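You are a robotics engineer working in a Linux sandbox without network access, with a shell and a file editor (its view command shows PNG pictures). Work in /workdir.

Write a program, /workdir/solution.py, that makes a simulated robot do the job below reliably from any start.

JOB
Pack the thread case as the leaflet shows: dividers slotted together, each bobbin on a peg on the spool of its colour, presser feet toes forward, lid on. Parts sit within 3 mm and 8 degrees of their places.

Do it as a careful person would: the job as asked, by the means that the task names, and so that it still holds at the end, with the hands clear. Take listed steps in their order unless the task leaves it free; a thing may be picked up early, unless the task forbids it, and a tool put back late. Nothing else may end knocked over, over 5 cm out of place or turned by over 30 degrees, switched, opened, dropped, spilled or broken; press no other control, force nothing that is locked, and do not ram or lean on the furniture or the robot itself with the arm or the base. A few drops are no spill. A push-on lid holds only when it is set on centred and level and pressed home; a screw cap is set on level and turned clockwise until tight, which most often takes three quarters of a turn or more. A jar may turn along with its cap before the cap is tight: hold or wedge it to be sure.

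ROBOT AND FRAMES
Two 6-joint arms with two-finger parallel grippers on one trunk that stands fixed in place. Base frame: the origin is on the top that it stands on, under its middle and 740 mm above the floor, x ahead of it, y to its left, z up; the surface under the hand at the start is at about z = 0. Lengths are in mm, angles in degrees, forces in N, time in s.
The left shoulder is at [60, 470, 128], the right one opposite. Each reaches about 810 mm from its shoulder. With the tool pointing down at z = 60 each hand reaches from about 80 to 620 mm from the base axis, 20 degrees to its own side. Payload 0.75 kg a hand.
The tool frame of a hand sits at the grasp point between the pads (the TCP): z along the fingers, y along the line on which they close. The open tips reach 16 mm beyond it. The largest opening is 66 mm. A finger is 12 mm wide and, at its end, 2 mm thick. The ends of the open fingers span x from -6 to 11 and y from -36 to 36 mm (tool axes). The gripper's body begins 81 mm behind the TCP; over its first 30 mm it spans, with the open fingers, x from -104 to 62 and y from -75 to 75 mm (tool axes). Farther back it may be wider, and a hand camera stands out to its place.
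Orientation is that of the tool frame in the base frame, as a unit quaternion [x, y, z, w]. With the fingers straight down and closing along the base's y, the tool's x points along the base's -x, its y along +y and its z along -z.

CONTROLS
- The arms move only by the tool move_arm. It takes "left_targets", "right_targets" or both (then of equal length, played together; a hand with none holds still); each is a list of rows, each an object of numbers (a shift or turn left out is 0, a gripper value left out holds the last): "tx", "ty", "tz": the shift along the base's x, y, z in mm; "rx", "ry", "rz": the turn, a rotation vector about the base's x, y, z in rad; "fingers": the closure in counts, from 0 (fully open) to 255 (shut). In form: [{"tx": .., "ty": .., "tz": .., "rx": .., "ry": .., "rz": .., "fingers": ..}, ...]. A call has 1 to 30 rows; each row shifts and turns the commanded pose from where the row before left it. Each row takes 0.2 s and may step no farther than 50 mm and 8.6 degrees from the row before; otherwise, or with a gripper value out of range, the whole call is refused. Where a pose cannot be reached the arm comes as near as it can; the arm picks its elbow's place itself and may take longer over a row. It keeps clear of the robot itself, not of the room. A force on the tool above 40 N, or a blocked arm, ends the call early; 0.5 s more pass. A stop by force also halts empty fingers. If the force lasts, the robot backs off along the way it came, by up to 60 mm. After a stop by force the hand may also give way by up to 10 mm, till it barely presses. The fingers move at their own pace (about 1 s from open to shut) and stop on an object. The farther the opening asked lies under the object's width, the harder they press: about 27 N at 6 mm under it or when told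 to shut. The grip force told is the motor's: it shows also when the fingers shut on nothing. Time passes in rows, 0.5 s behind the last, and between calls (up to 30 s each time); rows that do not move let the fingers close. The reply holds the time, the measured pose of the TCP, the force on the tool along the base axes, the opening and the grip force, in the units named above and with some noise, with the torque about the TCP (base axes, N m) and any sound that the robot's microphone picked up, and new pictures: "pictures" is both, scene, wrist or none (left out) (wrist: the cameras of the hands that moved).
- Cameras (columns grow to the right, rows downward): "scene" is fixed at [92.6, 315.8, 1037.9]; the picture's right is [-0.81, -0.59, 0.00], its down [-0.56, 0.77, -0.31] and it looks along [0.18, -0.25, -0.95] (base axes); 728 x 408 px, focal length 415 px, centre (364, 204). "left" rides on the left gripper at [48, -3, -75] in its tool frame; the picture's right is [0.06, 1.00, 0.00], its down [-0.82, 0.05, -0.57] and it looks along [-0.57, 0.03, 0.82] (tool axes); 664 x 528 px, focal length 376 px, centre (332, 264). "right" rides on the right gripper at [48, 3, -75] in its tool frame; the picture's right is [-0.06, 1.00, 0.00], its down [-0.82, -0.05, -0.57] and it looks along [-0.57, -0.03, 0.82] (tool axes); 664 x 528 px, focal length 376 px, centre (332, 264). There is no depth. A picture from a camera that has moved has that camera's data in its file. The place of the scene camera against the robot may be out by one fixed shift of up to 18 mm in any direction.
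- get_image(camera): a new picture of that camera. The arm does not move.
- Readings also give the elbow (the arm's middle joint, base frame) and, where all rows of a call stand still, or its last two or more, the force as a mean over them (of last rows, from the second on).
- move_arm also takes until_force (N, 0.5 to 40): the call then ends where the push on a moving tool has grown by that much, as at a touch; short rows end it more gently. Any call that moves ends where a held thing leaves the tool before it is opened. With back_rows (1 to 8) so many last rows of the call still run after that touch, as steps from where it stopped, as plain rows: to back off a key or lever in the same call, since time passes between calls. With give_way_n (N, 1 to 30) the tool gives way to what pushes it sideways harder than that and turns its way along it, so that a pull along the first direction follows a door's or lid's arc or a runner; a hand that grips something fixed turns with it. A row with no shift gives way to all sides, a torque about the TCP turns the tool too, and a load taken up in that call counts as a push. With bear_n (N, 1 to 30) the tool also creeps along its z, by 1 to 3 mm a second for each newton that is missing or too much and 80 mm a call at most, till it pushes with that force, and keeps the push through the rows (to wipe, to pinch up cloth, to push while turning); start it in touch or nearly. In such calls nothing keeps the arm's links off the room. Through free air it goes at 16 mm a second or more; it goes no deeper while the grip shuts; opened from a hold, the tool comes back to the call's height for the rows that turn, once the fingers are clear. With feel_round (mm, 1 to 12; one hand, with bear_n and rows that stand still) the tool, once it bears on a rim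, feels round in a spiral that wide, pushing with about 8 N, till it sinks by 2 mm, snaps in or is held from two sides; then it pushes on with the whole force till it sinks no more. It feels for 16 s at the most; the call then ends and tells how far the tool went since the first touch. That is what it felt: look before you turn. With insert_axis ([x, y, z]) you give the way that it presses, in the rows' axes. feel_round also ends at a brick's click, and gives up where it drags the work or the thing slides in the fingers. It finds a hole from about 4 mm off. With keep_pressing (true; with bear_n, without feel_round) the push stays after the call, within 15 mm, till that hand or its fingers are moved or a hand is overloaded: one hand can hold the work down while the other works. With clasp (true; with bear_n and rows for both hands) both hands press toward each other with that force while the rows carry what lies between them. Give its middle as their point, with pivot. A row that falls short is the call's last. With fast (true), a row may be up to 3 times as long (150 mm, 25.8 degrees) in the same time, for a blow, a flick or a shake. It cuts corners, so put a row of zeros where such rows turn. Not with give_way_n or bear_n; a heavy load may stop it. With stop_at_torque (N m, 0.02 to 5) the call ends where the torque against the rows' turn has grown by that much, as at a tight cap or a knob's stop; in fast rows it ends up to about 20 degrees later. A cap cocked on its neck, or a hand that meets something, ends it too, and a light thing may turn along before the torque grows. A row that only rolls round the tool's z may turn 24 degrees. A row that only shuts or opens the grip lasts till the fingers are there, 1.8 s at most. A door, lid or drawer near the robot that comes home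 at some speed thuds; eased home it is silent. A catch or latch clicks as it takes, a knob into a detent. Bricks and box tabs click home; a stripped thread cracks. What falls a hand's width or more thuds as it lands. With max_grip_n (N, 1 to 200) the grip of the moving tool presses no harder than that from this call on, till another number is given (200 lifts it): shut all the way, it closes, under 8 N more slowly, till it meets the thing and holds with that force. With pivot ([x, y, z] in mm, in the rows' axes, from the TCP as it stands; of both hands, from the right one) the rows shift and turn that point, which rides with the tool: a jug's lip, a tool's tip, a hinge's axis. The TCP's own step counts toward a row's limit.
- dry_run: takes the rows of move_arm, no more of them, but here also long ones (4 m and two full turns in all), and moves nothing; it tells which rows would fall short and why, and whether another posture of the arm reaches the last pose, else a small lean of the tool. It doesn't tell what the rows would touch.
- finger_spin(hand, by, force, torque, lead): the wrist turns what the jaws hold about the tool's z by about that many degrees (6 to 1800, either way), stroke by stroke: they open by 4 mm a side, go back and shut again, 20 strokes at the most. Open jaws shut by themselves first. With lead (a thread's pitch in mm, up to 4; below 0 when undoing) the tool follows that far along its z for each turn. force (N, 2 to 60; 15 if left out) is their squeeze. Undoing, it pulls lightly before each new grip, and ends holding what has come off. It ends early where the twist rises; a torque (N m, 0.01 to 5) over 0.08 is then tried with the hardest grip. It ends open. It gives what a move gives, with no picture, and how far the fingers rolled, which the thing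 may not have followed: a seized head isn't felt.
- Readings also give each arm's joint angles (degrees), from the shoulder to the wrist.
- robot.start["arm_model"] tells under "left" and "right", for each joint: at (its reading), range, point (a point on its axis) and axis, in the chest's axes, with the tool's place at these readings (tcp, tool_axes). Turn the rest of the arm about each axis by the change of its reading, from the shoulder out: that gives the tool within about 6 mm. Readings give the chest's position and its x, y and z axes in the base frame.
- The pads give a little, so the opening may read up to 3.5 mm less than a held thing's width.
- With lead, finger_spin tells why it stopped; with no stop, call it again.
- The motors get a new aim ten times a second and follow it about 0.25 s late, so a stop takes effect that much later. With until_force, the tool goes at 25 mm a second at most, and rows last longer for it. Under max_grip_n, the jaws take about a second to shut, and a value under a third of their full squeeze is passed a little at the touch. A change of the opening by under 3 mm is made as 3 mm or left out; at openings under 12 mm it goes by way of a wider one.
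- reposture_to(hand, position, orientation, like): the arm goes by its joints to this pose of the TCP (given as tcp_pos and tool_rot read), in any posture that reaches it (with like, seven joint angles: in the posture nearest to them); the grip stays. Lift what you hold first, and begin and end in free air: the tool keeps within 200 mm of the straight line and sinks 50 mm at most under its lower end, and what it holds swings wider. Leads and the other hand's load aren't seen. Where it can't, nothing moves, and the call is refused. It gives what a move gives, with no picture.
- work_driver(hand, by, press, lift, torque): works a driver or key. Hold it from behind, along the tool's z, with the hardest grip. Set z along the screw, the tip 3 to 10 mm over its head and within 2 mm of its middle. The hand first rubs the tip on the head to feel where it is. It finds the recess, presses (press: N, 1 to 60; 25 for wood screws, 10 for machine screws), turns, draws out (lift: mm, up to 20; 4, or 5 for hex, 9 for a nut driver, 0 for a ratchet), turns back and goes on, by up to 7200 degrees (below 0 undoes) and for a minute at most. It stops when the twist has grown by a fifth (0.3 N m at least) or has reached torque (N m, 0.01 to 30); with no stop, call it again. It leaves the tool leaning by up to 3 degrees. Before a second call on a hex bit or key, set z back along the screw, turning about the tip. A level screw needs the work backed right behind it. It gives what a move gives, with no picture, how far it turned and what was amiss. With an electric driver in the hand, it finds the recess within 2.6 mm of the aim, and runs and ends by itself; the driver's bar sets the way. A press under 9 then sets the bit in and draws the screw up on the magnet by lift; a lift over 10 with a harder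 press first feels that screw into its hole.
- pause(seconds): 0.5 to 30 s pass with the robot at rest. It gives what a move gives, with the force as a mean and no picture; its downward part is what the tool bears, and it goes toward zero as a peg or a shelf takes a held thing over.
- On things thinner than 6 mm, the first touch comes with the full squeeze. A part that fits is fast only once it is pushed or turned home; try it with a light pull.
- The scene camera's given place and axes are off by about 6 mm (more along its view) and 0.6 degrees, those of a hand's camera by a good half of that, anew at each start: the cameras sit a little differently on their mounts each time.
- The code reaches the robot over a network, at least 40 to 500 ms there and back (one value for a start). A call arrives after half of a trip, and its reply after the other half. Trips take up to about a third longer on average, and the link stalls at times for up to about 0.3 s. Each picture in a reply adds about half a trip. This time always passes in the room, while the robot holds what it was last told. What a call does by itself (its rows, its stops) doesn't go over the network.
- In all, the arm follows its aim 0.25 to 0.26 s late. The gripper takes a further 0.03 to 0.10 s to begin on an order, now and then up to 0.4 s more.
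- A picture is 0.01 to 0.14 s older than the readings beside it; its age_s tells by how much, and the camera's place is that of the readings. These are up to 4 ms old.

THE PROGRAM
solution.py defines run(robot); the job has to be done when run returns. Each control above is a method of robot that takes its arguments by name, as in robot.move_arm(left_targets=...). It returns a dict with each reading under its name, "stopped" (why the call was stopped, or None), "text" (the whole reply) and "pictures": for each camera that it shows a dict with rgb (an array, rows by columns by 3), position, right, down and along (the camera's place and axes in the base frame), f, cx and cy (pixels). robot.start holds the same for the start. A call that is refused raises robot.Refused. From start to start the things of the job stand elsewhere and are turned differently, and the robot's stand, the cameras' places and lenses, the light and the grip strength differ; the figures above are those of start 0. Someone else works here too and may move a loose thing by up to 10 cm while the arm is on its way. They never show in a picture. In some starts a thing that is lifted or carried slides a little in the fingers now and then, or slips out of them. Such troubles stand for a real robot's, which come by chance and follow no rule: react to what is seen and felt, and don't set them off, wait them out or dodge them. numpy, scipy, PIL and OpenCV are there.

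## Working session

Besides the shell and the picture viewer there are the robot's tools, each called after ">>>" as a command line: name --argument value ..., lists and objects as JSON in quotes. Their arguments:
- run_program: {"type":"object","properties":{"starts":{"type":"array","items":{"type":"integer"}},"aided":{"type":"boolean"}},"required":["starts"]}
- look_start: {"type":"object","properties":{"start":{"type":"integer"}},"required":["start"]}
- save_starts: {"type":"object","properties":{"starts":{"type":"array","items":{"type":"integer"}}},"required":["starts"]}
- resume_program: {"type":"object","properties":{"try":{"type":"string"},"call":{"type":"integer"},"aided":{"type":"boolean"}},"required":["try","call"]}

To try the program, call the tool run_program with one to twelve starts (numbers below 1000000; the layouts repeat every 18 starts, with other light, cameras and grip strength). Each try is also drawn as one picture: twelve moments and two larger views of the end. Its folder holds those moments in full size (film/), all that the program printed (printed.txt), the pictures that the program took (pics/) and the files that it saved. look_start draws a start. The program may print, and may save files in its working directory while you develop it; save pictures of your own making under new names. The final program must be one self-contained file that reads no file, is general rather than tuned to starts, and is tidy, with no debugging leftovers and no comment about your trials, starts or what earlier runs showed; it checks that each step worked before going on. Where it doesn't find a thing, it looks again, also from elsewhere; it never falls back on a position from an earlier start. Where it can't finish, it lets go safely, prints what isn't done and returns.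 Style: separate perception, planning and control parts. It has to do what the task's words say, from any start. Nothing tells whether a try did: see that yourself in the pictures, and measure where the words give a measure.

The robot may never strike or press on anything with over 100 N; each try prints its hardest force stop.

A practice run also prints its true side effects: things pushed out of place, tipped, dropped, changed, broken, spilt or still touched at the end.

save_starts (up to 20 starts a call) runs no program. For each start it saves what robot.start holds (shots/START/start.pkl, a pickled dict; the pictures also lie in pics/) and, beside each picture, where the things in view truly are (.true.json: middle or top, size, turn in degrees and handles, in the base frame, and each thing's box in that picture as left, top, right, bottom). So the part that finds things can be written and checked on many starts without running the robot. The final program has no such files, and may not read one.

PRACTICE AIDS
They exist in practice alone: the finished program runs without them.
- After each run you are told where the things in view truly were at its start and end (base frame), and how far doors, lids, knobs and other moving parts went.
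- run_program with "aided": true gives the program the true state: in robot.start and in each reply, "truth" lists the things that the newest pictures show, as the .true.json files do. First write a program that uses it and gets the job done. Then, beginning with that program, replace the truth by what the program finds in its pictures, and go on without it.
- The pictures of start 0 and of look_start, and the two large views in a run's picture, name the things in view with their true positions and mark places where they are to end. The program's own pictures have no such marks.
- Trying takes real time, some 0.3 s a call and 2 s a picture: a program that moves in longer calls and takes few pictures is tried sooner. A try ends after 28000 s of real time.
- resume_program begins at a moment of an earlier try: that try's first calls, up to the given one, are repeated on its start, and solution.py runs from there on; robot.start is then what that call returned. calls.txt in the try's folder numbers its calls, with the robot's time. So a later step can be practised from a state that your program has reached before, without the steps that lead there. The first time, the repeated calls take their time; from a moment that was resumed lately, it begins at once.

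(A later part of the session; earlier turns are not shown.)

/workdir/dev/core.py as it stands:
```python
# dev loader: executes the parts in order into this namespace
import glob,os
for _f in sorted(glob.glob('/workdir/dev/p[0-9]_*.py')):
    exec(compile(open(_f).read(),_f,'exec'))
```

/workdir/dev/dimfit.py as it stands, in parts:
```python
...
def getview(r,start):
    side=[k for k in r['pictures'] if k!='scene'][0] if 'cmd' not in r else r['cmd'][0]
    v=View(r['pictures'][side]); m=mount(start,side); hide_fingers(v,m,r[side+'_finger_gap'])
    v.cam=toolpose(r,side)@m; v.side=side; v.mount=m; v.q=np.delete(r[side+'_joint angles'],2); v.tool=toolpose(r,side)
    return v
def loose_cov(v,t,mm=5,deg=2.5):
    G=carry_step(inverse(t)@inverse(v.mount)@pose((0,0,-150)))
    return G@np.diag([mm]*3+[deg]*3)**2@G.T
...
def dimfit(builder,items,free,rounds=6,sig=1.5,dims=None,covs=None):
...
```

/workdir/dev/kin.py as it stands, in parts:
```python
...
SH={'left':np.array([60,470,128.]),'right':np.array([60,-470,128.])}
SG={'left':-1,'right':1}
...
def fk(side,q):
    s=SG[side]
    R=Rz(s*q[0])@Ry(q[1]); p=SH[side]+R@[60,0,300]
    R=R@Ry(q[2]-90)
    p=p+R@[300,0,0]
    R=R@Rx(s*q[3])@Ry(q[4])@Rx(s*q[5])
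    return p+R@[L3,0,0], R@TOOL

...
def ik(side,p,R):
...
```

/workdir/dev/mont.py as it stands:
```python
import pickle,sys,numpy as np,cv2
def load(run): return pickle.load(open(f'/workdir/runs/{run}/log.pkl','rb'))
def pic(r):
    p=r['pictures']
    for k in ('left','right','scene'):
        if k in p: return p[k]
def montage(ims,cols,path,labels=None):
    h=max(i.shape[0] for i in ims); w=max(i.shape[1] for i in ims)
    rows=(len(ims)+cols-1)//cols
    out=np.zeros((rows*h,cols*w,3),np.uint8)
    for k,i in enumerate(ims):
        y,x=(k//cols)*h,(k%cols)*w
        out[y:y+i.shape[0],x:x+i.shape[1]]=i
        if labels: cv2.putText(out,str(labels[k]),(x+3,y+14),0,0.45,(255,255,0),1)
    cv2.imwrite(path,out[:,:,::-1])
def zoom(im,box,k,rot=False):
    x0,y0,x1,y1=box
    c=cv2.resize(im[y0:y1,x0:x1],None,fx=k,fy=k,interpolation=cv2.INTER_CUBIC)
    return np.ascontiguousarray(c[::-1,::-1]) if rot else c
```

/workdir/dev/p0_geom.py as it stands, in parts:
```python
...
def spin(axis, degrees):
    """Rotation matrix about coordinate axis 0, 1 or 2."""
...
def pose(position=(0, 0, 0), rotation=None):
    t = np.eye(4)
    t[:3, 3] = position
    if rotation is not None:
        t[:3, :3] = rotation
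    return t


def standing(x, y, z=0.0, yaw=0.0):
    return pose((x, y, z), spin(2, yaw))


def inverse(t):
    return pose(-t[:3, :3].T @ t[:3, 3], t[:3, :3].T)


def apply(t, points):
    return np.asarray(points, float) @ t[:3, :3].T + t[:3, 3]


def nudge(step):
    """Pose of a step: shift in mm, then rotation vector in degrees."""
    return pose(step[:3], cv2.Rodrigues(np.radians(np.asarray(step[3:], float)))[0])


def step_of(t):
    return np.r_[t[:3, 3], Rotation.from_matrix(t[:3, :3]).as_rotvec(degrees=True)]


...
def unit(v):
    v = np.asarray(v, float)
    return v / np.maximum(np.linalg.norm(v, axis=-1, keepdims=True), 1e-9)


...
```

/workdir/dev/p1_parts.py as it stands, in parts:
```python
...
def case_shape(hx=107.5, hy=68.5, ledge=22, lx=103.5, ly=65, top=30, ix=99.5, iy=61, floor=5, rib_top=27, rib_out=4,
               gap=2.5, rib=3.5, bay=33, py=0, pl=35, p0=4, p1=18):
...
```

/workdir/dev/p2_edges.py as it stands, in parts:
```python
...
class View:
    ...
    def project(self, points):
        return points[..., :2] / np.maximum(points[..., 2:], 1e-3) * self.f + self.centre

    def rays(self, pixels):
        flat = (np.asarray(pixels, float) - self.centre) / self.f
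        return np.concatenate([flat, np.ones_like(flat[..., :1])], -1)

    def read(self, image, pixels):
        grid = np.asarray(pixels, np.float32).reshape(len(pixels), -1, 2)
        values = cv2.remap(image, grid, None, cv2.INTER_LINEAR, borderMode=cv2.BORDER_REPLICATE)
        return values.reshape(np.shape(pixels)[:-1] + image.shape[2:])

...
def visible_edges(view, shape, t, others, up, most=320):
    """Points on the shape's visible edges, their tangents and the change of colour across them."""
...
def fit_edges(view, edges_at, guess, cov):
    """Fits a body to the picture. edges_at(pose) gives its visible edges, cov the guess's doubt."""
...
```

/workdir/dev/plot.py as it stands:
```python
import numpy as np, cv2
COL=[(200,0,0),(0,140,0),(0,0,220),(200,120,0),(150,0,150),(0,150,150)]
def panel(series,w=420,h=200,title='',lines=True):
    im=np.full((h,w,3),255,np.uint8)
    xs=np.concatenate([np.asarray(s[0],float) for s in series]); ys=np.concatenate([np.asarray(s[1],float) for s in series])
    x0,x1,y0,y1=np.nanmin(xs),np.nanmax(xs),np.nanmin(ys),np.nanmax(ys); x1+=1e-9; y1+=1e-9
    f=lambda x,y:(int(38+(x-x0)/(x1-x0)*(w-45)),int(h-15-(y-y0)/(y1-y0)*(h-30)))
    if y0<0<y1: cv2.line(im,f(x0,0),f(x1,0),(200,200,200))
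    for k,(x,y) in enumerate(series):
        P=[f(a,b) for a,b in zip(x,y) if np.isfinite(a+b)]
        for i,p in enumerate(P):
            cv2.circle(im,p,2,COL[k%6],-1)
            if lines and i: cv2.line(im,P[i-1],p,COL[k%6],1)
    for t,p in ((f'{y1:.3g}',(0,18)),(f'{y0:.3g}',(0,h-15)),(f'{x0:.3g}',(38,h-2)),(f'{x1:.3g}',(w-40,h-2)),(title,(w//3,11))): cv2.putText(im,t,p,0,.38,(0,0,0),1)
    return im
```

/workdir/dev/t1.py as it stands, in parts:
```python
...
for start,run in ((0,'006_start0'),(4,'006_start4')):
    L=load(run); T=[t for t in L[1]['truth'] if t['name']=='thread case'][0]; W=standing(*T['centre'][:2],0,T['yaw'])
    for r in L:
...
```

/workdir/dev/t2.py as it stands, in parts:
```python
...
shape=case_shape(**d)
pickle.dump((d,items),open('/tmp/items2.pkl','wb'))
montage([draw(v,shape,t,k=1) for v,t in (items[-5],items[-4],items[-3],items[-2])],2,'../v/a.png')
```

View /workdir/v/a.png

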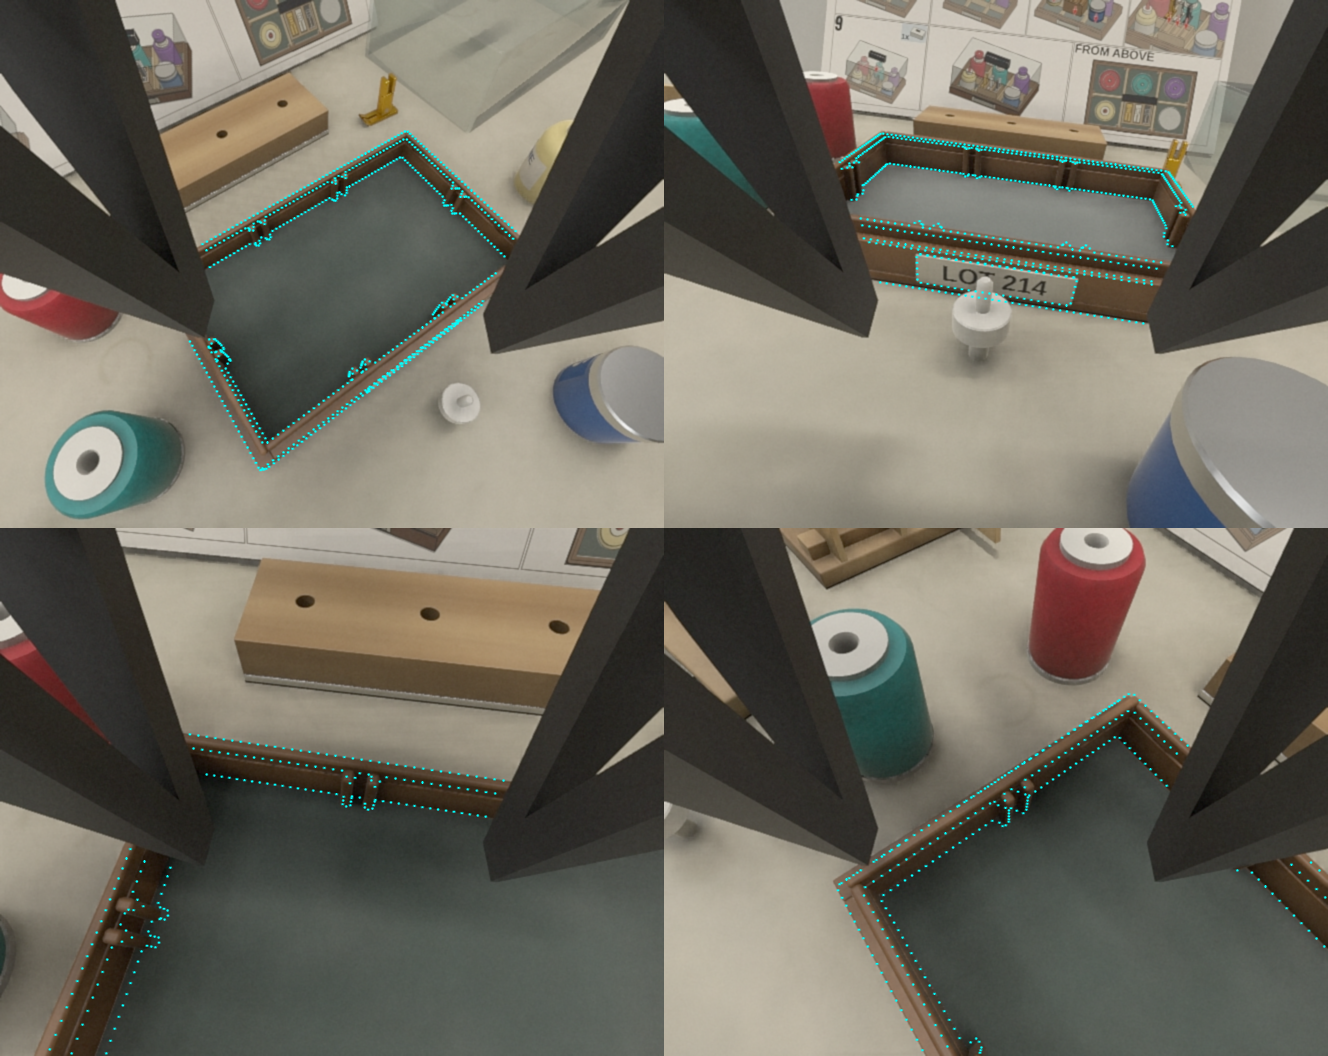

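```bash
cd /workdir/dev; cat > sfm.py <<'EOF'
from dimfit import *
import sys, scipy.sparse as sp, scipy.sparse.linalg as spl
start=int(sys.argv[1]); runs=sys.argv[2:]
shape=case_shape(hy=68.7,lx=104.4,ly=65.6,ix=99.2,iy=60.7,floor=8,rib_top=28.7,rib_out=4.8,gap=2.9,rib=3.1,bay=33.8,pl=36,p1=20)
V=[]
for run in runs:
    L=load(run); T=[t for r in L for t in r.get('truth',[]) if t['name']=='thread case'][0]; W=standing(*T['centre'][:2],0,T['yaw'])
    for i,r in enumerate(L):
        if not r.get('pictures') or r['tag'] in('fing','scene') or r['cmd'][0] not in r['pictures']: continue
        v=getview(r,start); v.key=(run,i); v.tag=r['tag']; v.P=v.cam.copy(); v.force=r[v.side+'_ft_force']
        g=cv2.cvtColor((255*(pic(r)['rgb']/255.)**.7).astype(np.uint8),cv2.COLOR_RGB2GRAY)
        kp,de=cv2.SIFT_create(1500,contrastThreshold=.012,enable_precise_upscale=True).detectAndCompute(g,cv2.erode(v.free,np.ones((7,7),np.uint8)))
        v.px=np.array([k.pt for k in kp]); v.de=np.sqrt(de/de.sum(1,keepdims=True)); v.ray=unit(v.rays(v.px))
        if r['tag']=='cal':
            g=inverse(v.cam)@W; v.P=W@inverse(fit_edges(v,lambda t:visible_edges(v,shape,t,[],t[:3,2]),g,loose_cov(v,g)).pose)
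        del v.rgb, v.free
        V.append(v)
print(len(V),np.mean([len(v.px) for v in V]),flush=True)
off=np.cumsum([0]+[len(v.px) for v in V]); cand={}
for i,a in enumerate(V):
    for j,b in enumerate(V[:i]):
        s=a.de@b.de.T; k=s.argmax(1); best=s[np.arange(len(k)),k]; s2=np.partition(s,-2,1)[:,-2]
        ok=(s.argmax(0)[k]==np.arange(len(k)))&((1-best)<.7*(1-s2))&(best>.88)
        cand[i,j]=np.c_[np.flatnonzero(ok),k[ok]]
def tracks(tol):
    E=[]
    for (i,j),m in cand.items():
        a,b=V[i],V[j]; base=b.P[:3,3]-a.P[:3,3]
        if len(m)<6 or np.linalg.norm(base)<15: continue
        ra=a.ray[m[:,0]]@a.P[:3,:3].T; rb=b.ray[m[:,1]]@b.P[:3,:3].T
        e=np.abs((unit(np.cross(base,ra))*rb).sum(1))*376
        ok=e<tol
        if ok.sum()>=6 and tol>5:
            F,inl=cv2.findEssentialMat(a.px[m[ok,0]],b.px[m[ok,1]],focal=376.4,pp=(331.5,263.5),threshold=1.)
            if inl is None or inl.sum()<12: continue
            ok[np.flatnonzero(ok)[inl.ravel()==0]]=False
        if ok.sum()>=6: E.append(m[ok]+[off[i],off[j]])
    E=np.vstack(E); n,lab=sp.csgraph.connected_components(sp.coo_matrix((np.ones(len(E)),(E[:,0],E[:,1])),shape=(off[-1],)*2),directed=False)
    cam=np.repeat(np.arange(len(V)),np.diff(off)); px=np.vstack([v.px for v in V]); cnt=np.bincount(lab); ok=cnt[lab]>=3
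    return cam[ok],np.unique(lab[ok],return_inverse=True)[1],px[ok]
def ba(cam,pt,px,scales):
    C=np.array([v.P for v in V]); d=np.einsum('nij,nj->ni',C[cam,:3,:3],unit(V[0].rays(px))); M=np.eye(3)-d[:,:,None]*d[:,None]
    n=pt.max()+1; w=np.ones(len(pt))
    for k in range(5):
        A=np.zeros((n,3,3))+1e-6*np.eye(3); b=np.zeros((n,3)); np.add.at(A,pt,M*w[:,None,None]); np.add.at(b,pt,np.einsum('nij,nj->ni',M,C[cam,:3,3])*w[:,None]); X=np.linalg.solve(A,b[...,None])[...,0]
        w=1/(1+(np.linalg.norm(np.einsum('nij,nj->ni',M,X[pt]-C[cam,:3,3]),axis=1)/3)**2)
    P0=C.copy()
    for sc in scales:
        Y=np.einsum('nji,nj->ni',C[cam,:3,:3],X[pt]-C[cam,:3,3]); ok=Y[:,2]>50; Y[~ok,2]=50
        r=V[0].project(Y)-px; w=ok/(1+(r**2).sum(1)/sc**2)**2/sc**2
        Jp=np.zeros((len(r),2,3)); Jp[:,0,0]=Jp[:,1,1]=376.4/Y[:,2]; Jp[:,:,2]=-376.4*Y[:,:2]/Y[:,2:]**2
        Jx=Jp@C[cam,:3,:3].transpose(0,2,1); Jc=np.concatenate([-Jp,-np.cross(Y[:,None],Jp)*np.pi/180],2)
        sw=np.sqrt(w)[:,None,None]; rows=np.arange(2*len(r)).reshape(-1,2,1)
        Sc=sp.csr_matrix(((Jc*sw).ravel(),(np.broadcast_to(rows,Jc.shape).ravel(),np.broadcast_to(6*cam[:,None,None]+np.arange(6),Jc.shape).ravel())),shape=(2*len(r),6*len(V)))
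        Sx=sp.csr_matrix(((Jx*sw).ravel(),(np.broadcast_to(rows,Jx.shape).ravel(),np.broadcast_to(3*pt[:,None,None]+np.arange(3),Jx.shape).ravel())),shape=(2*len(r),3*n))
        rw=(r*sw[:,:,0]).ravel(); A=np.zeros((n,3,3))+1e-5*np.eye(3); np.add.at(A,pt,(Jx*sw).transpose(0,2,1)@(Jx*sw)); Ai=sp.bsr_matrix((np.linalg.inv(A),np.arange(n),np.arange(n+1))).tocsr()
        B=Sc.T@Sx; pw=np.concatenate([np.array([1/9]*3+[1.]*3)*(1 if v.tag=='cal' else .05) for v in V])*.3; pr=np.concatenate([step_of(inverse(c)@v.P0) for c,v in zip(C,V)])
        H=(Sc.T@Sc-B@Ai@B.T).toarray()+np.diag(pw); dc=np.linalg.solve(H,-Sc.T@rw+B@(Ai@(Sx.T@rw))+pw*pr); X=X+(Ai@(-Sx.T@rw-B.T@dc)).reshape(-1,3)
        C=np.array([c@nudge(s) for c,s in zip(C,dc.reshape(-1,6))])
    e=np.linalg.norm(r,axis=1); print(len(pt),n,np.median(e),np.mean(e<1),flush=True)
    for i,(v,c) in enumerate(zip(V,C)): v.P=c; v.n=int((e[cam==i]<1).sum()); v.info=H[6*i:6*i+6,6*i:6*i+6]
for v in V: v.P0=v.P.copy()
ba(*tracks(30),[20,20,10,10,5,5,3,3,2,2,1,1])
ba(*tracks(4),[4,3,2,2,1,1,.7,.7])
ba(*tracks(1.5),[2,1,1,.7,.5,.5,.5,.5])
print([v.n for v in V])
pickle.dump({v.key:dict(P=v.P,n=v.n,tag=v.tag,side=v.side,q=v.q,tool=v.tool,mount=v.mount,info=v.info,force=v.force) for v in V},open(f'sfm{start}.pkl','wb'))
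EOF
export OMP_NUM_THREADS=1; (time python3 sfm.py 0 006_start0 004_start0) > /tmp/s0.txt 2>&1 & (time python3 sfm.py 4 006_start4) >/tmp/s4.txt 2>&1; wait; cat /tmp/s0.txt /tmp/s4.txt
```

```text
96 602.3229166666666
19849 2471 0.5531242441762008 0.607285001763313
23019 2782 0.7922600047949933 0.5293453234284722
20161 2665 0.3907139375985539 0.6625167402410594
[240, 147, 46, 294, 436, 412, 419, 246, 406, 279, 132, 131, 286, 357, 77, 205, 139, 133, 268, 164, 215, 116, 120, 90, 65, 26, 85, 207, 97, 141, 144, 113, 40, 63, 46, 39, 294, 233, 145, 266, 270, 163, 172, 119, 92, 218, 208, 173, 183, 186, 126, 67, 110, 88, 177, 133, 132, 85, 127, 124, 120, 124, 93, 40, 94, 118, 100, 101, 136, 112, 45, 35, 194, 181, 229, 140, 251, 7, 9, 0, 11, 12, 67, 109, 64, 106, 0, 61, 0, 26, 0, 120, 42, 61, 217, 17]

real	0m48.629s
user	0m46.414s
sys	0m1.592s
73 688.054794520548
12606 1795 0.7628115186280162 0.5495795652863715
15759 2075 1.2844964245226507 0.46697125452122595
13105 1941 0.5438273418378128 0.6108355589469668
[145, 128, 44, 104, 187, 199, 244, 106, 76, 66, 158, 122, 115, 211, 227, 69, 137, 111, 91, 188, 111, 130, 100, 67, 61, 62, 36, 104, 92, 63, 97, 62, 51, 56, 49, 31, 89, 199, 105, 157, 119, 211, 184, 133, 169, 88, 169, 164, 74, 74, 134, 101, 118, 98, 107, 123, 144, 148, 106, 41, 130, 96, 88, 72, 96, 61, 84, 84, 74, 62, 67, 66, 70]

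real	0m48.101s
user	0m46.724s
sys	0m0.877s
```

```bash
cd /workdir/dev; python3 - <<'EOF'
s=open('sfm.py').read()
s=s.replace("def ba(cam,pt,px,scales):","K=np.zeros((2,5)); SIDE=np.array([v.side=='right' for v in V]).astype(int)\ndef ba(cam,pt,px,scales,intr=True):\n    global K")
s=s.replace("r=V[0].project(Y)-px;","u=Y[:,:2]/Y[:,2:]; r2=np.minimum((u**2).sum(1)[:,None],2); Jk=376.4*np.stack([u,u*r2,u*r2*r2,u*0+[.01,0],u*0+[0,.01]],2); r=V[0].project(Y)+np.einsum('nij,nj->ni',Jk,K[SIDE[cam]])-px;")
s=s.replace("        rw=(r*sw","        Sk=sp.csr_matrix(((Jk*sw).ravel(),(np.broadcast_to(rows,Jk.shape).ravel(),np.broadcast_to(5*SIDE[cam][:,None,None]+np.arange(5),Jk.shape).ravel())),shape=(2*len(r),10)); Sc=sp.hstack([Sc,Sk]).tocsr()\n        rw=(r*sw")
s=s.replace("        H=(Sc.T","        pw=np.r_[pw,[100,100,100,1,1]*2]; pr=np.r_[pr,-K.ravel()]\n        H=(Sc.T")
s=s.replace("        C=np.array([c@nudge(s) for c,s in zip(C,dc.reshape(-1,6))])","        C=np.array([c@nudge(s) for c,s in zip(C,dc[:-10].reshape(-1,6))]); K=K+dc[-10:].reshape(2,5)")
s=s.replace("np.mean(e<1),flush=True)","np.mean(e<1),K.round(4).tolist(),flush=True)")
s=s.replace("ba(*tracks(1.5),","for v in V:\n    u=V[0].rays(v.px)[:,:2]; k=K[int(v.side=='right')]; w=u.copy()\n    for _ in range(8): r2=(w**2).sum(1)[:,None]; w=(u-.01*k[3:])/(1+k[0]+k[1]*r2+k[2]*r2*r2)\n    v.ray=unit(np.c_[w,np.ones(len(w))])\nba(*tracks(1.5),")
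open('sfm.py','w').write(s)
EOF
export OMP_NUM_THREADS=1; (time python3 sfm.py 0 006_start0 004_start0) > /tmp/s0.txt 2>&1 & (time python3 sfm.py 4 006_start4) >/tmp/s4.txt 2>&1; wait; cat /tmp/s0.txt /tmp/s4.txt
```

```text
96 602.3229166666666
19849 2471 0.5525348021693788 0.607637664365963 [[-0.0015, 0.0007, -0.0009, 0.0141, 0.0312], [-0.0003, 0.003, -0.0044, 0.0061, 0.0377]]
23033 2782 0.7915438174430508 0.5293709026179829 [[-0.001, 0.0005, -0.0008, -0.0088, 0.0236], [0.0003, 0.0019, -0.0025, 0.0094, 0.0768]]
20150 2658 0.39067085901347365 0.661439205955335 [[-0.0009, 0.0001, -0.0, 0.0111, -0.0306], [0.0014, 0.0016, -0.0016, -0.003, 0.075]]
[243, 145, 45, 296, 436, 406, 417, 250, 410, 278, 135, 128, 287, 356, 76, 202, 137, 129, 267, 164, 216, 117, 120, 92, 66, 27, 82, 205, 94, 140, 146, 113, 42, 61, 45, 41, 297, 229, 145, 266, 266, 163, 165, 118, 94, 215, 205, 170, 182, 186, 122, 67, 113, 91, 174, 130, 128, 83, 125, 127, 119, 121, 97, 42, 94, 123, 103, 101, 138, 112, 46, 36, 191, 182, 226, 139, 252, 7, 8, 0, 11, 14, 68, 108, 65, 104, 0, 61, 0, 27, 0, 120, 45, 62, 213, 18]

real	0m49.584s
user	0m48.298s
sys	0m0.817s
73 688.054794520548
12606 1795 0.761351459717778 0.5492622560685388 [[0.0003, 0.0045, -0.0046, -0.0335, 0.0264], [-0.0005, 0.0005, 0.0002, -0.0964, 0.0011]]
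15766 2077 1.2749485977604649 0.46885703412406443 [[0.001, 0.0025, -0.0042, -0.0666, 0.0476], [0.0005, 0.0009, -0.0011, -0.0674, 0.0766]]
13103 1927 0.5596675740045409 0.6030679996947264 [[0.0002, 0.003, -0.0037, -0.0278, -0.0088], [0.0008, 0.0025, -0.0017, -0.0424, 0.0712]]
[138, 123, 42, 101, 184, 201, 242, 106, 70, 64, 154, 120, 108, 210, 229, 68, 134, 111, 88, 188, 106, 130, 99, 65, 63, 58, 36, 104, 91, 60, 94, 63, 52, 54, 51, 31, 86, 195, 108, 156, 116, 204, 183, 131, 169, 96, 166, 157, 72, 75, 134, 97, 114, 100, 105, 127, 133, 149, 107, 42, 131, 95, 87, 74, 96, 58, 84, 82, 73, 62, 68, 65, 67]

real	0m50.177s
user	0m48.023s
sys	0m1.395s
```

```bash
cd /workdir/dev; cat > kfit.py <<'EOF'
from dimfit import *
import kin, sys
from plot import panel
from scipy.optimize import least_squares
def chain(side,q):
    s=kin.SG[side]; F=[]; 
    T=pose(kin.SH[side],spin(2,s*q[0])); F.append((T,np.array([0,0,s])))
    T=T@pose((0,0,0),spin(1,q[1])); F.append((T,np.array([0,1,0])))
    T=T@pose((60,0,300),spin(1,q[2]-90)); F.append((T,np.array([0,1,0])))
    T=T@pose((200,0,0),spin(0,s*q[3])); F.append((T,np.array([s,0,0])))
    T=T@pose((100,0,0),spin(1,q[4])); F.append((T,np.array([0,1,0])))
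    T=T@pose((0,0,0),spin(0,s*q[5])); F.append((T,np.array([s,0,0])))
    return F,T@pose((199.7,0,0),kin.TOOL)
MASS=[(1,.8,(20,0,240)),(2,.32,(105,0,0)),(3,.41,(50,0,0)),(4,.12,(45,0,10)),(5,.75,(125,0,15))]
def torques(side,q):
    F,_=chain(side,q); tau=np.zeros(6)
    for l,m,c in MASS:
        p=apply(F[l][0],c)
        for j in range(l+1): tau[j]+=np.cross(p-F[j][0][:3,3],[0,0,-9.81e-3*m])@(F[j][0][:3,:3]@F[j][1])
    return tau
def getdata(start):
    S=pickle.load(open(f'sfm{start}.pkl','rb')); D=[]
    for k,d in S.items():
        if d['n']<40: continue
        q=kin.ik(d['side'],d['tool'][:3,3],d['tool'][:3,:3]); d['q']=q; d['tau']=torques(d['side'],q); d['key']=k; D.append(d)
        L=LOGS.setdefault(k[0],[{kk:vv for kk,vv in r.items() if 'joint' in kk} for r in load(k[0])]) if k[0] not in LOGS else LOGS[k[0]]
        d['dq']=np.delete(np.array(L[k[1]][d['side']+'_joint angles'])-L[k[1]-1][d['side']+'_joint angles'],2)
    return D
LOGS={}
if __name__=='__main__':
  ims=[]
  for start in (0,4):
    D=getdata(start)
    def errs(x):
        G=nudge(x[:6]); out=[]
        for d in D:
            P=d['P'].copy(); P[:3,3]=(P[:3,3]-[300,0,0])*(1+x[6]/100)+[300,0,0]; o=x[7:10] if d['side']=='left' else x[10:13]
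            T=G@P@inverse(d['mount'])@pose(o); q=kin.ik(d['side'],T[:3,3],T[:3,:3]); out.append(q-d['q'] if q is not None else np.zeros(6))
        return np.array(out)
    side=np.array([d['side'] for d in D]); tau=np.array([d['tau'] for d in D]); dq=np.array([d['dq'] for d in D])
    def lin(E):
        out=E.copy(); co=[]
        for s in ('left','right'):
            for j in range(6):
                m=side==s; A=np.c_[np.ones(m.sum()),tau[m,j],np.tanh(tau[m,j]/.02) if j>2 else 0*tau[m,j]]; c=np.linalg.lstsq(A,E[m,j],rcond=1e-6)[0]; out[m,j]-=A@c; co.append(c)
        return out,np.array(co)
    r=least_squares(lambda x:np.r_[(lin(errs(x))[0]*[3,2,1,1,1,1]).ravel(),x*.01],np.zeros(13),loss='soft_l1',f_scale=.2)
    E=errs(r.x); res,co=lin(E); print(start,r.x); print(co.T); print(res[side=='left'].std(0),res[side=='right'].std(0))
    for j in range(6): ims.append(panel([((tau[side==s,j] if j else dq[side==s,0]),E[side==s,j]) for s in('left','right')],w=220,h=170,title=f'j{j+1} vs tau',lines=False))
    for j in range(6): ims.append(panel([(np.tanh(dq[side==s,j]/8),res[side==s,j]) for s in('left','right')],w=220,h=170,title=f'res vs dq',lines=False))
  montage(ims,6,'../v/a.png')
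EOF
time python3 kfit.py
```

```text
0 [ 8.08 -0.95 -2.86 -0.05 -0.49  0.4  -1.01 -2.74 -0.69 -0.42 -3.02  0.26 -0.17]
[[-0.26 -0.16 -0.21  0.29 -1.41  3.91  0.42  0.42 -1.83 -0.67 -2.04 -0.76]
 [ 0.   -0.03  0.04  0.28 -0.49  5.82  0.   -0.01  0.31 -0.09 -0.19 -3.91]
 [ 0.    0.    0.   -0.05  0.07 -0.14  0.    0.    0.    0.01 -0.02  0.05]]
[0.06 0.1  0.2  0.15 0.2  0.13] [0.08 0.1  0.16 0.18 0.16 0.2 ]
4 [-7.76  0.93 -2.07 -0.33  0.36 -0.24 -0.33 -3.02 -0.49  0.43 -2.94  0.33 -0.04]
[[-0.7   0.32 -1.72  1.41  3.45 -1.98  0.74 -0.1  -0.22 -1.31  0.99 -0.88]
 [ 0.   -0.01  0.45  0.41  0.07  8.05  0.    0.    0.17 -0.11  0.6  -6.98]
 [ 0.    0.    0.   -0.06 -0.08 -0.29  0.    0.    0.    0.11 -0.1   0.23]]
[0.07 0.15 0.27 0.18 0.22 0.13] [0.13 0.11 0.21 0.25 0.24 0.18]
real	0m2.686s
user	0m2.571s
sys	0m0.174s
```

View /workdir/v/a.png

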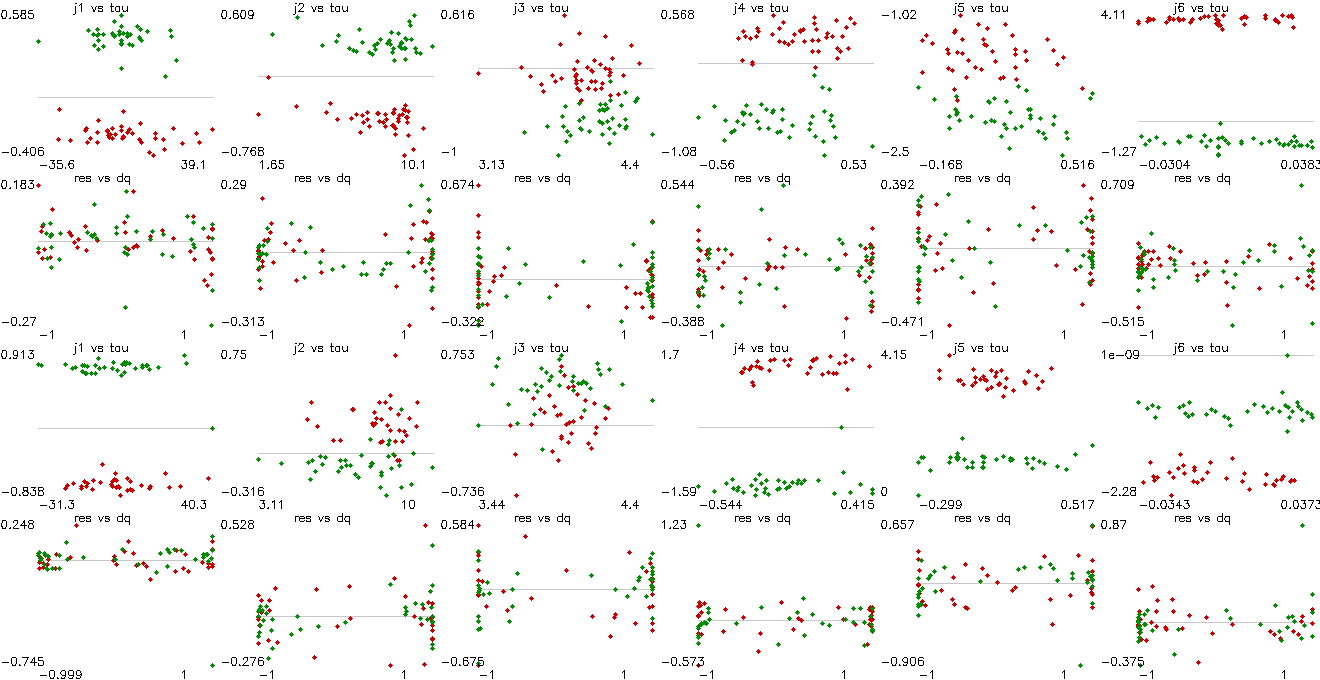

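```bash
cd /workdir/dev
cat > t3.py <<'EOF'
from dimfit import *
S=pickle.load(open('sfm0.pkl','rb')); d,_=pickle.load(open('/tmp/items2.pkl','rb')); shape=case_shape(**d)
logs={r:load(r) for r in('006_start0','004_start0')}
W=standing(347,40,0,-92); V=[]; Ws=[]
for k,s in S.items():
    if s['n']<90 or not (s['tag']=='cal' or 'case' in s['tag']): continue
    v=getview(logs[k[0]][k[1]],0); v.P=s['P'].copy(); V.append(v)
    g=inverse(v.P)@W; f=fit_edges(v,lambda t:visible_edges(v,shape,t,[],t[:3,2]),g,np.diag([3,3,3,1,1,1.])**2); Ws.append(step_of(inverse(W)@v.P@f.pose))
print(np.median(Ws,0),np.std(Ws,0)); W=W@nudge(np.median(Ws,0))
ims=[]
for axis,half,span in ((0,68,np.r_[-90:-45:3,-22:22:3,45:90:3]),(1,107,np.r_[-52:-12:2,12:52:2])):
  for sg in (-1,1):
    a,z=np.meshgrid(np.arange(half-16,half+6,.1),np.arange(36,-4,-.1)); acc=np.zeros(a.shape); n=acc+1e-3
    for v in V:
        t=inverse(v.P)@W; lg=np.log(v.rgb+8); prof=0; cnt=0
        for u in span[::2]:
            P=np.dstack([a*0+u,sg*a,z] if axis==0 else [sg*a,a*0+u,z]); c=apply(t,P); px=v.project(c); ok=v.read(v.free,px)>0
            prof=prof+v.read(lg,px)*ok[...,None]; cnt=cnt+ok
        if (cnt.min()<4): continue
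        prof=prof/cnt[...,None]; gy,gx=np.gradient(prof,axis=(0,1)); g=np.sqrt((gx**2+gy**2).sum(2))*10
        acc+=np.tanh(g/.35); n+=1
    im=cv2.cvtColor(np.clip(acc/n*330,0,255).astype(np.uint8),cv2.COLOR_GRAY2RGB); im=cv2.resize(im,None,fx=1.4,fy=1.4)
    for zz in range(0,36,2): cv2.putText(im,str(zz),(0,int((36-zz)*14)+3),0,.33,(255,255,0))
    for aa in range(half-14,half+6,2): cv2.putText(im,str(aa),(int((aa-half+16)*14)-8,556),0,.33,(255,255,0))
    ims.append(im); print(n.max())
montage(ims,4,'../v/a.png')
EOF
time python3 t3.py
```

```text
[ 0.88  0.39  0.38 -0.34  0.02  0.2 ] [0.8  0.89 1.27 0.76 0.26 0.11]
60.001
60.001
50.001
54.001
real	0m26.909s
user	0m28.676s
sys	0m0.984s
```

View /workdir/v/a.png

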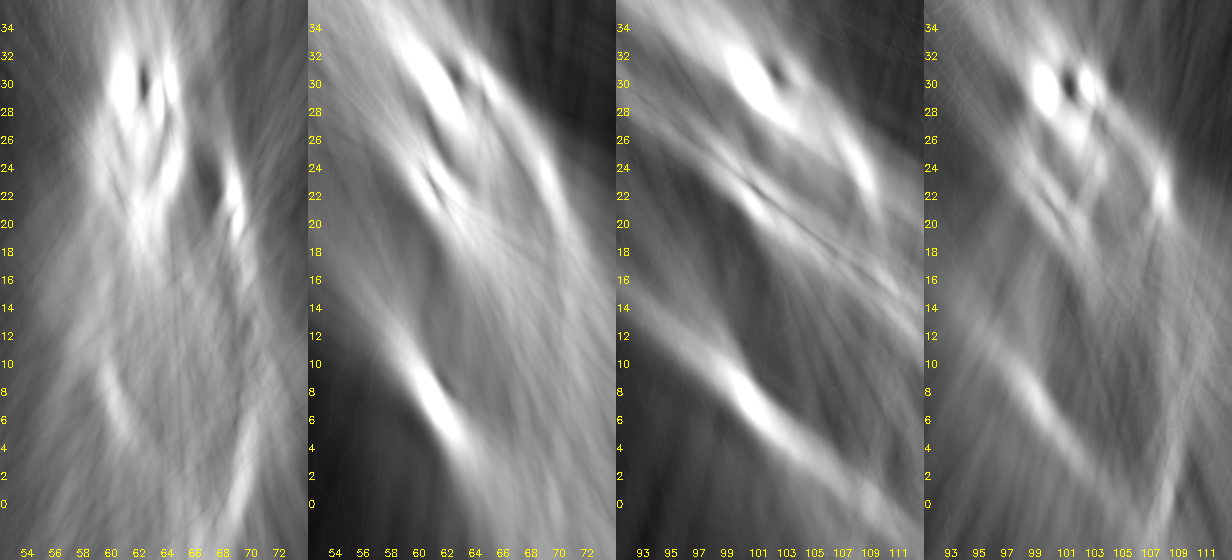

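```bash
cd /workdir/dev
cat > t4.py <<'EOF'
from kfit import *
from kin import ik,fk
L=[r for r in load('005_start0') if 'q' in r]; n=len(L)//2
for a,s in ((0,'left'),(1,'right')):
  for part in (L[:n],L[n:]):
    qc=np.array([r['q'][a] for r in part]); qm=np.array([ik(s,r[s+'_tcp_pos'],Rotation.from_quat(r[s+'_tool_rot']).as_matrix()) for r in part])
    tag=np.array([r['tag'] for r in part])
    def pred(x): return np.clip(qm[:-1],qc[1:]+x[:6]-x[6:],qc[1:]+x[:6]+x[6:])
    r=least_squares(lambda x:(pred(x)-qm[1:]).ravel(),np.r_[(qm-qc).mean(0),[.3]*6])
    P=pred(r.x); e=np.array([fk(s,p)[0]-fk(s,q)[0] for p,q in zip(P,qm[1:])])
    az=np.degrees(np.arctan2(*(fk(s,qm[0])[0]-kin.SH[s])[1::-1])); e=e@spin(2,az)
    print(s,qm[0].round(),'bias',r.x[:6],'half',r.x[6:],'tau',torques(s,qm[0]))
    print('   res',(P-qm[1:]).std(0),'tcp tri',e[tag[1:]=='tri'].std(0),'rand1',e[42:54].std(0),'rand4',e[54:67].std(0))
    # joint torque from wrench
    tj=[]
    for rr,q in zip(part,qm):
        F,T=chain(s,q); f=np.array(rr[s+'_ft_force']); m=np.array(rr[s+'_wrist_torque'])
        tj.append([(np.cross(T[:3,3]-f_[:3,3],f)/1000+m)@(f_[:3,:3]@ax) for f_,ax in F])
    tj=np.array(tj); co=[np.polyfit(qm[:,j]-qc[:,j],tj[:,j],1) for j in range(6)]
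    print('   k Nm/deg',np.array(co).T[0],'corr',np.array([np.corrcoef(qm[:,j]-qc[:,j],tj[:,j])[0,1] for j in range(6)]),'zero at',-np.array(co).T[1]/np.array(co).T[0])
EOF
python3 t4.py
```

```text
left [60. 25. 69.  0. 86. 30.] bias [-0.25  0.08  0.51  0.58 -0.14 -0.26] half [0.35 0.75 0.34 0.2  0.11 0.29] tau [0.   7.78 3.99 0.05 0.1  0.  ]
   res [0.06 0.09 0.15 0.15 0.18 0.15] tcp tri [0.58 0.5  0.74] rand1 [0.49 0.7  0.84] rand4 [0.81 0.5  1.41]
   k Nm/deg [0.78 1.49 3.67 0.45 1.54 0.24] corr [0.67 0.67 0.59 0.5  0.26 0.82] zero at [-0.22 -0.22  0.45  0.59 -0.18 -0.25]
left [ 30. -14. 119.   1.  75.  -0.] bias [-0.62 -0.35 -0.32  1.19  0.94 -0.83] half [0.39 0.44 0.43 0.14 0.14 0.29] tau [ 0.    3.39  3.89 -0.02  0.13  0.  ]
   res [0.1  0.11 0.11 0.17 0.16 0.24] tcp tri [0.36 0.54 0.42] rand1 [0.5  0.47 0.82] rand4 [0.44 0.34 0.63]
   k Nm/deg [0.82 1.79 3.68 0.57 0.78 0.16] corr [0.87 0.78 0.89 0.38 0.23 0.66] zero at [-0.65 -0.48 -0.36  1.12  0.94 -0.84]
right [ 30. -14. 119.   1.  75.  -1.] bias [-0.78 -0.49 -0.51  1.22  1.31 -1.18] half [0.31 0.45 0.39 0.16 0.15 0.26] tau [ 0.    3.33  3.91 -0.02  0.13  0.  ]
   res [0.1  0.1  0.08 0.17 0.12 0.2 ] tcp tri [0.4  0.53 0.34] rand1 [0.52 0.53 0.69] rand4 [0.24 0.44 0.67]
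   k Nm/deg [0.72 1.94 3.88 0.55 1.61 0.23] corr [0.77 0.86 0.88 0.44 0.5  0.69] zero at [-0.79 -0.61 -0.51  1.17  1.39 -1.16]
right [60. 25. 69.  0. 86. 30.] bias [-0.23  0.14  0.38  0.53 -0.18 -0.31] half [0.33 0.71 0.41 0.19 0.13 0.3 ] tau [0.   7.81 3.99 0.05 0.1  0.  ]
   res [0.06 0.09 0.15 0.16 0.18 0.17] tcp tri [0.67 0.58 0.86] rand1 [0.54 0.52 0.56] rand4 [0.44 0.63 0.87]
   k Nm/deg [1.02 1.32 3.52 0.54 2.69 0.26] corr [0.75 0.58 0.59 0.56 0.44 0.83] zero at [-0.2  -0.07  0.42  0.56 -0.04 -0.31]
```

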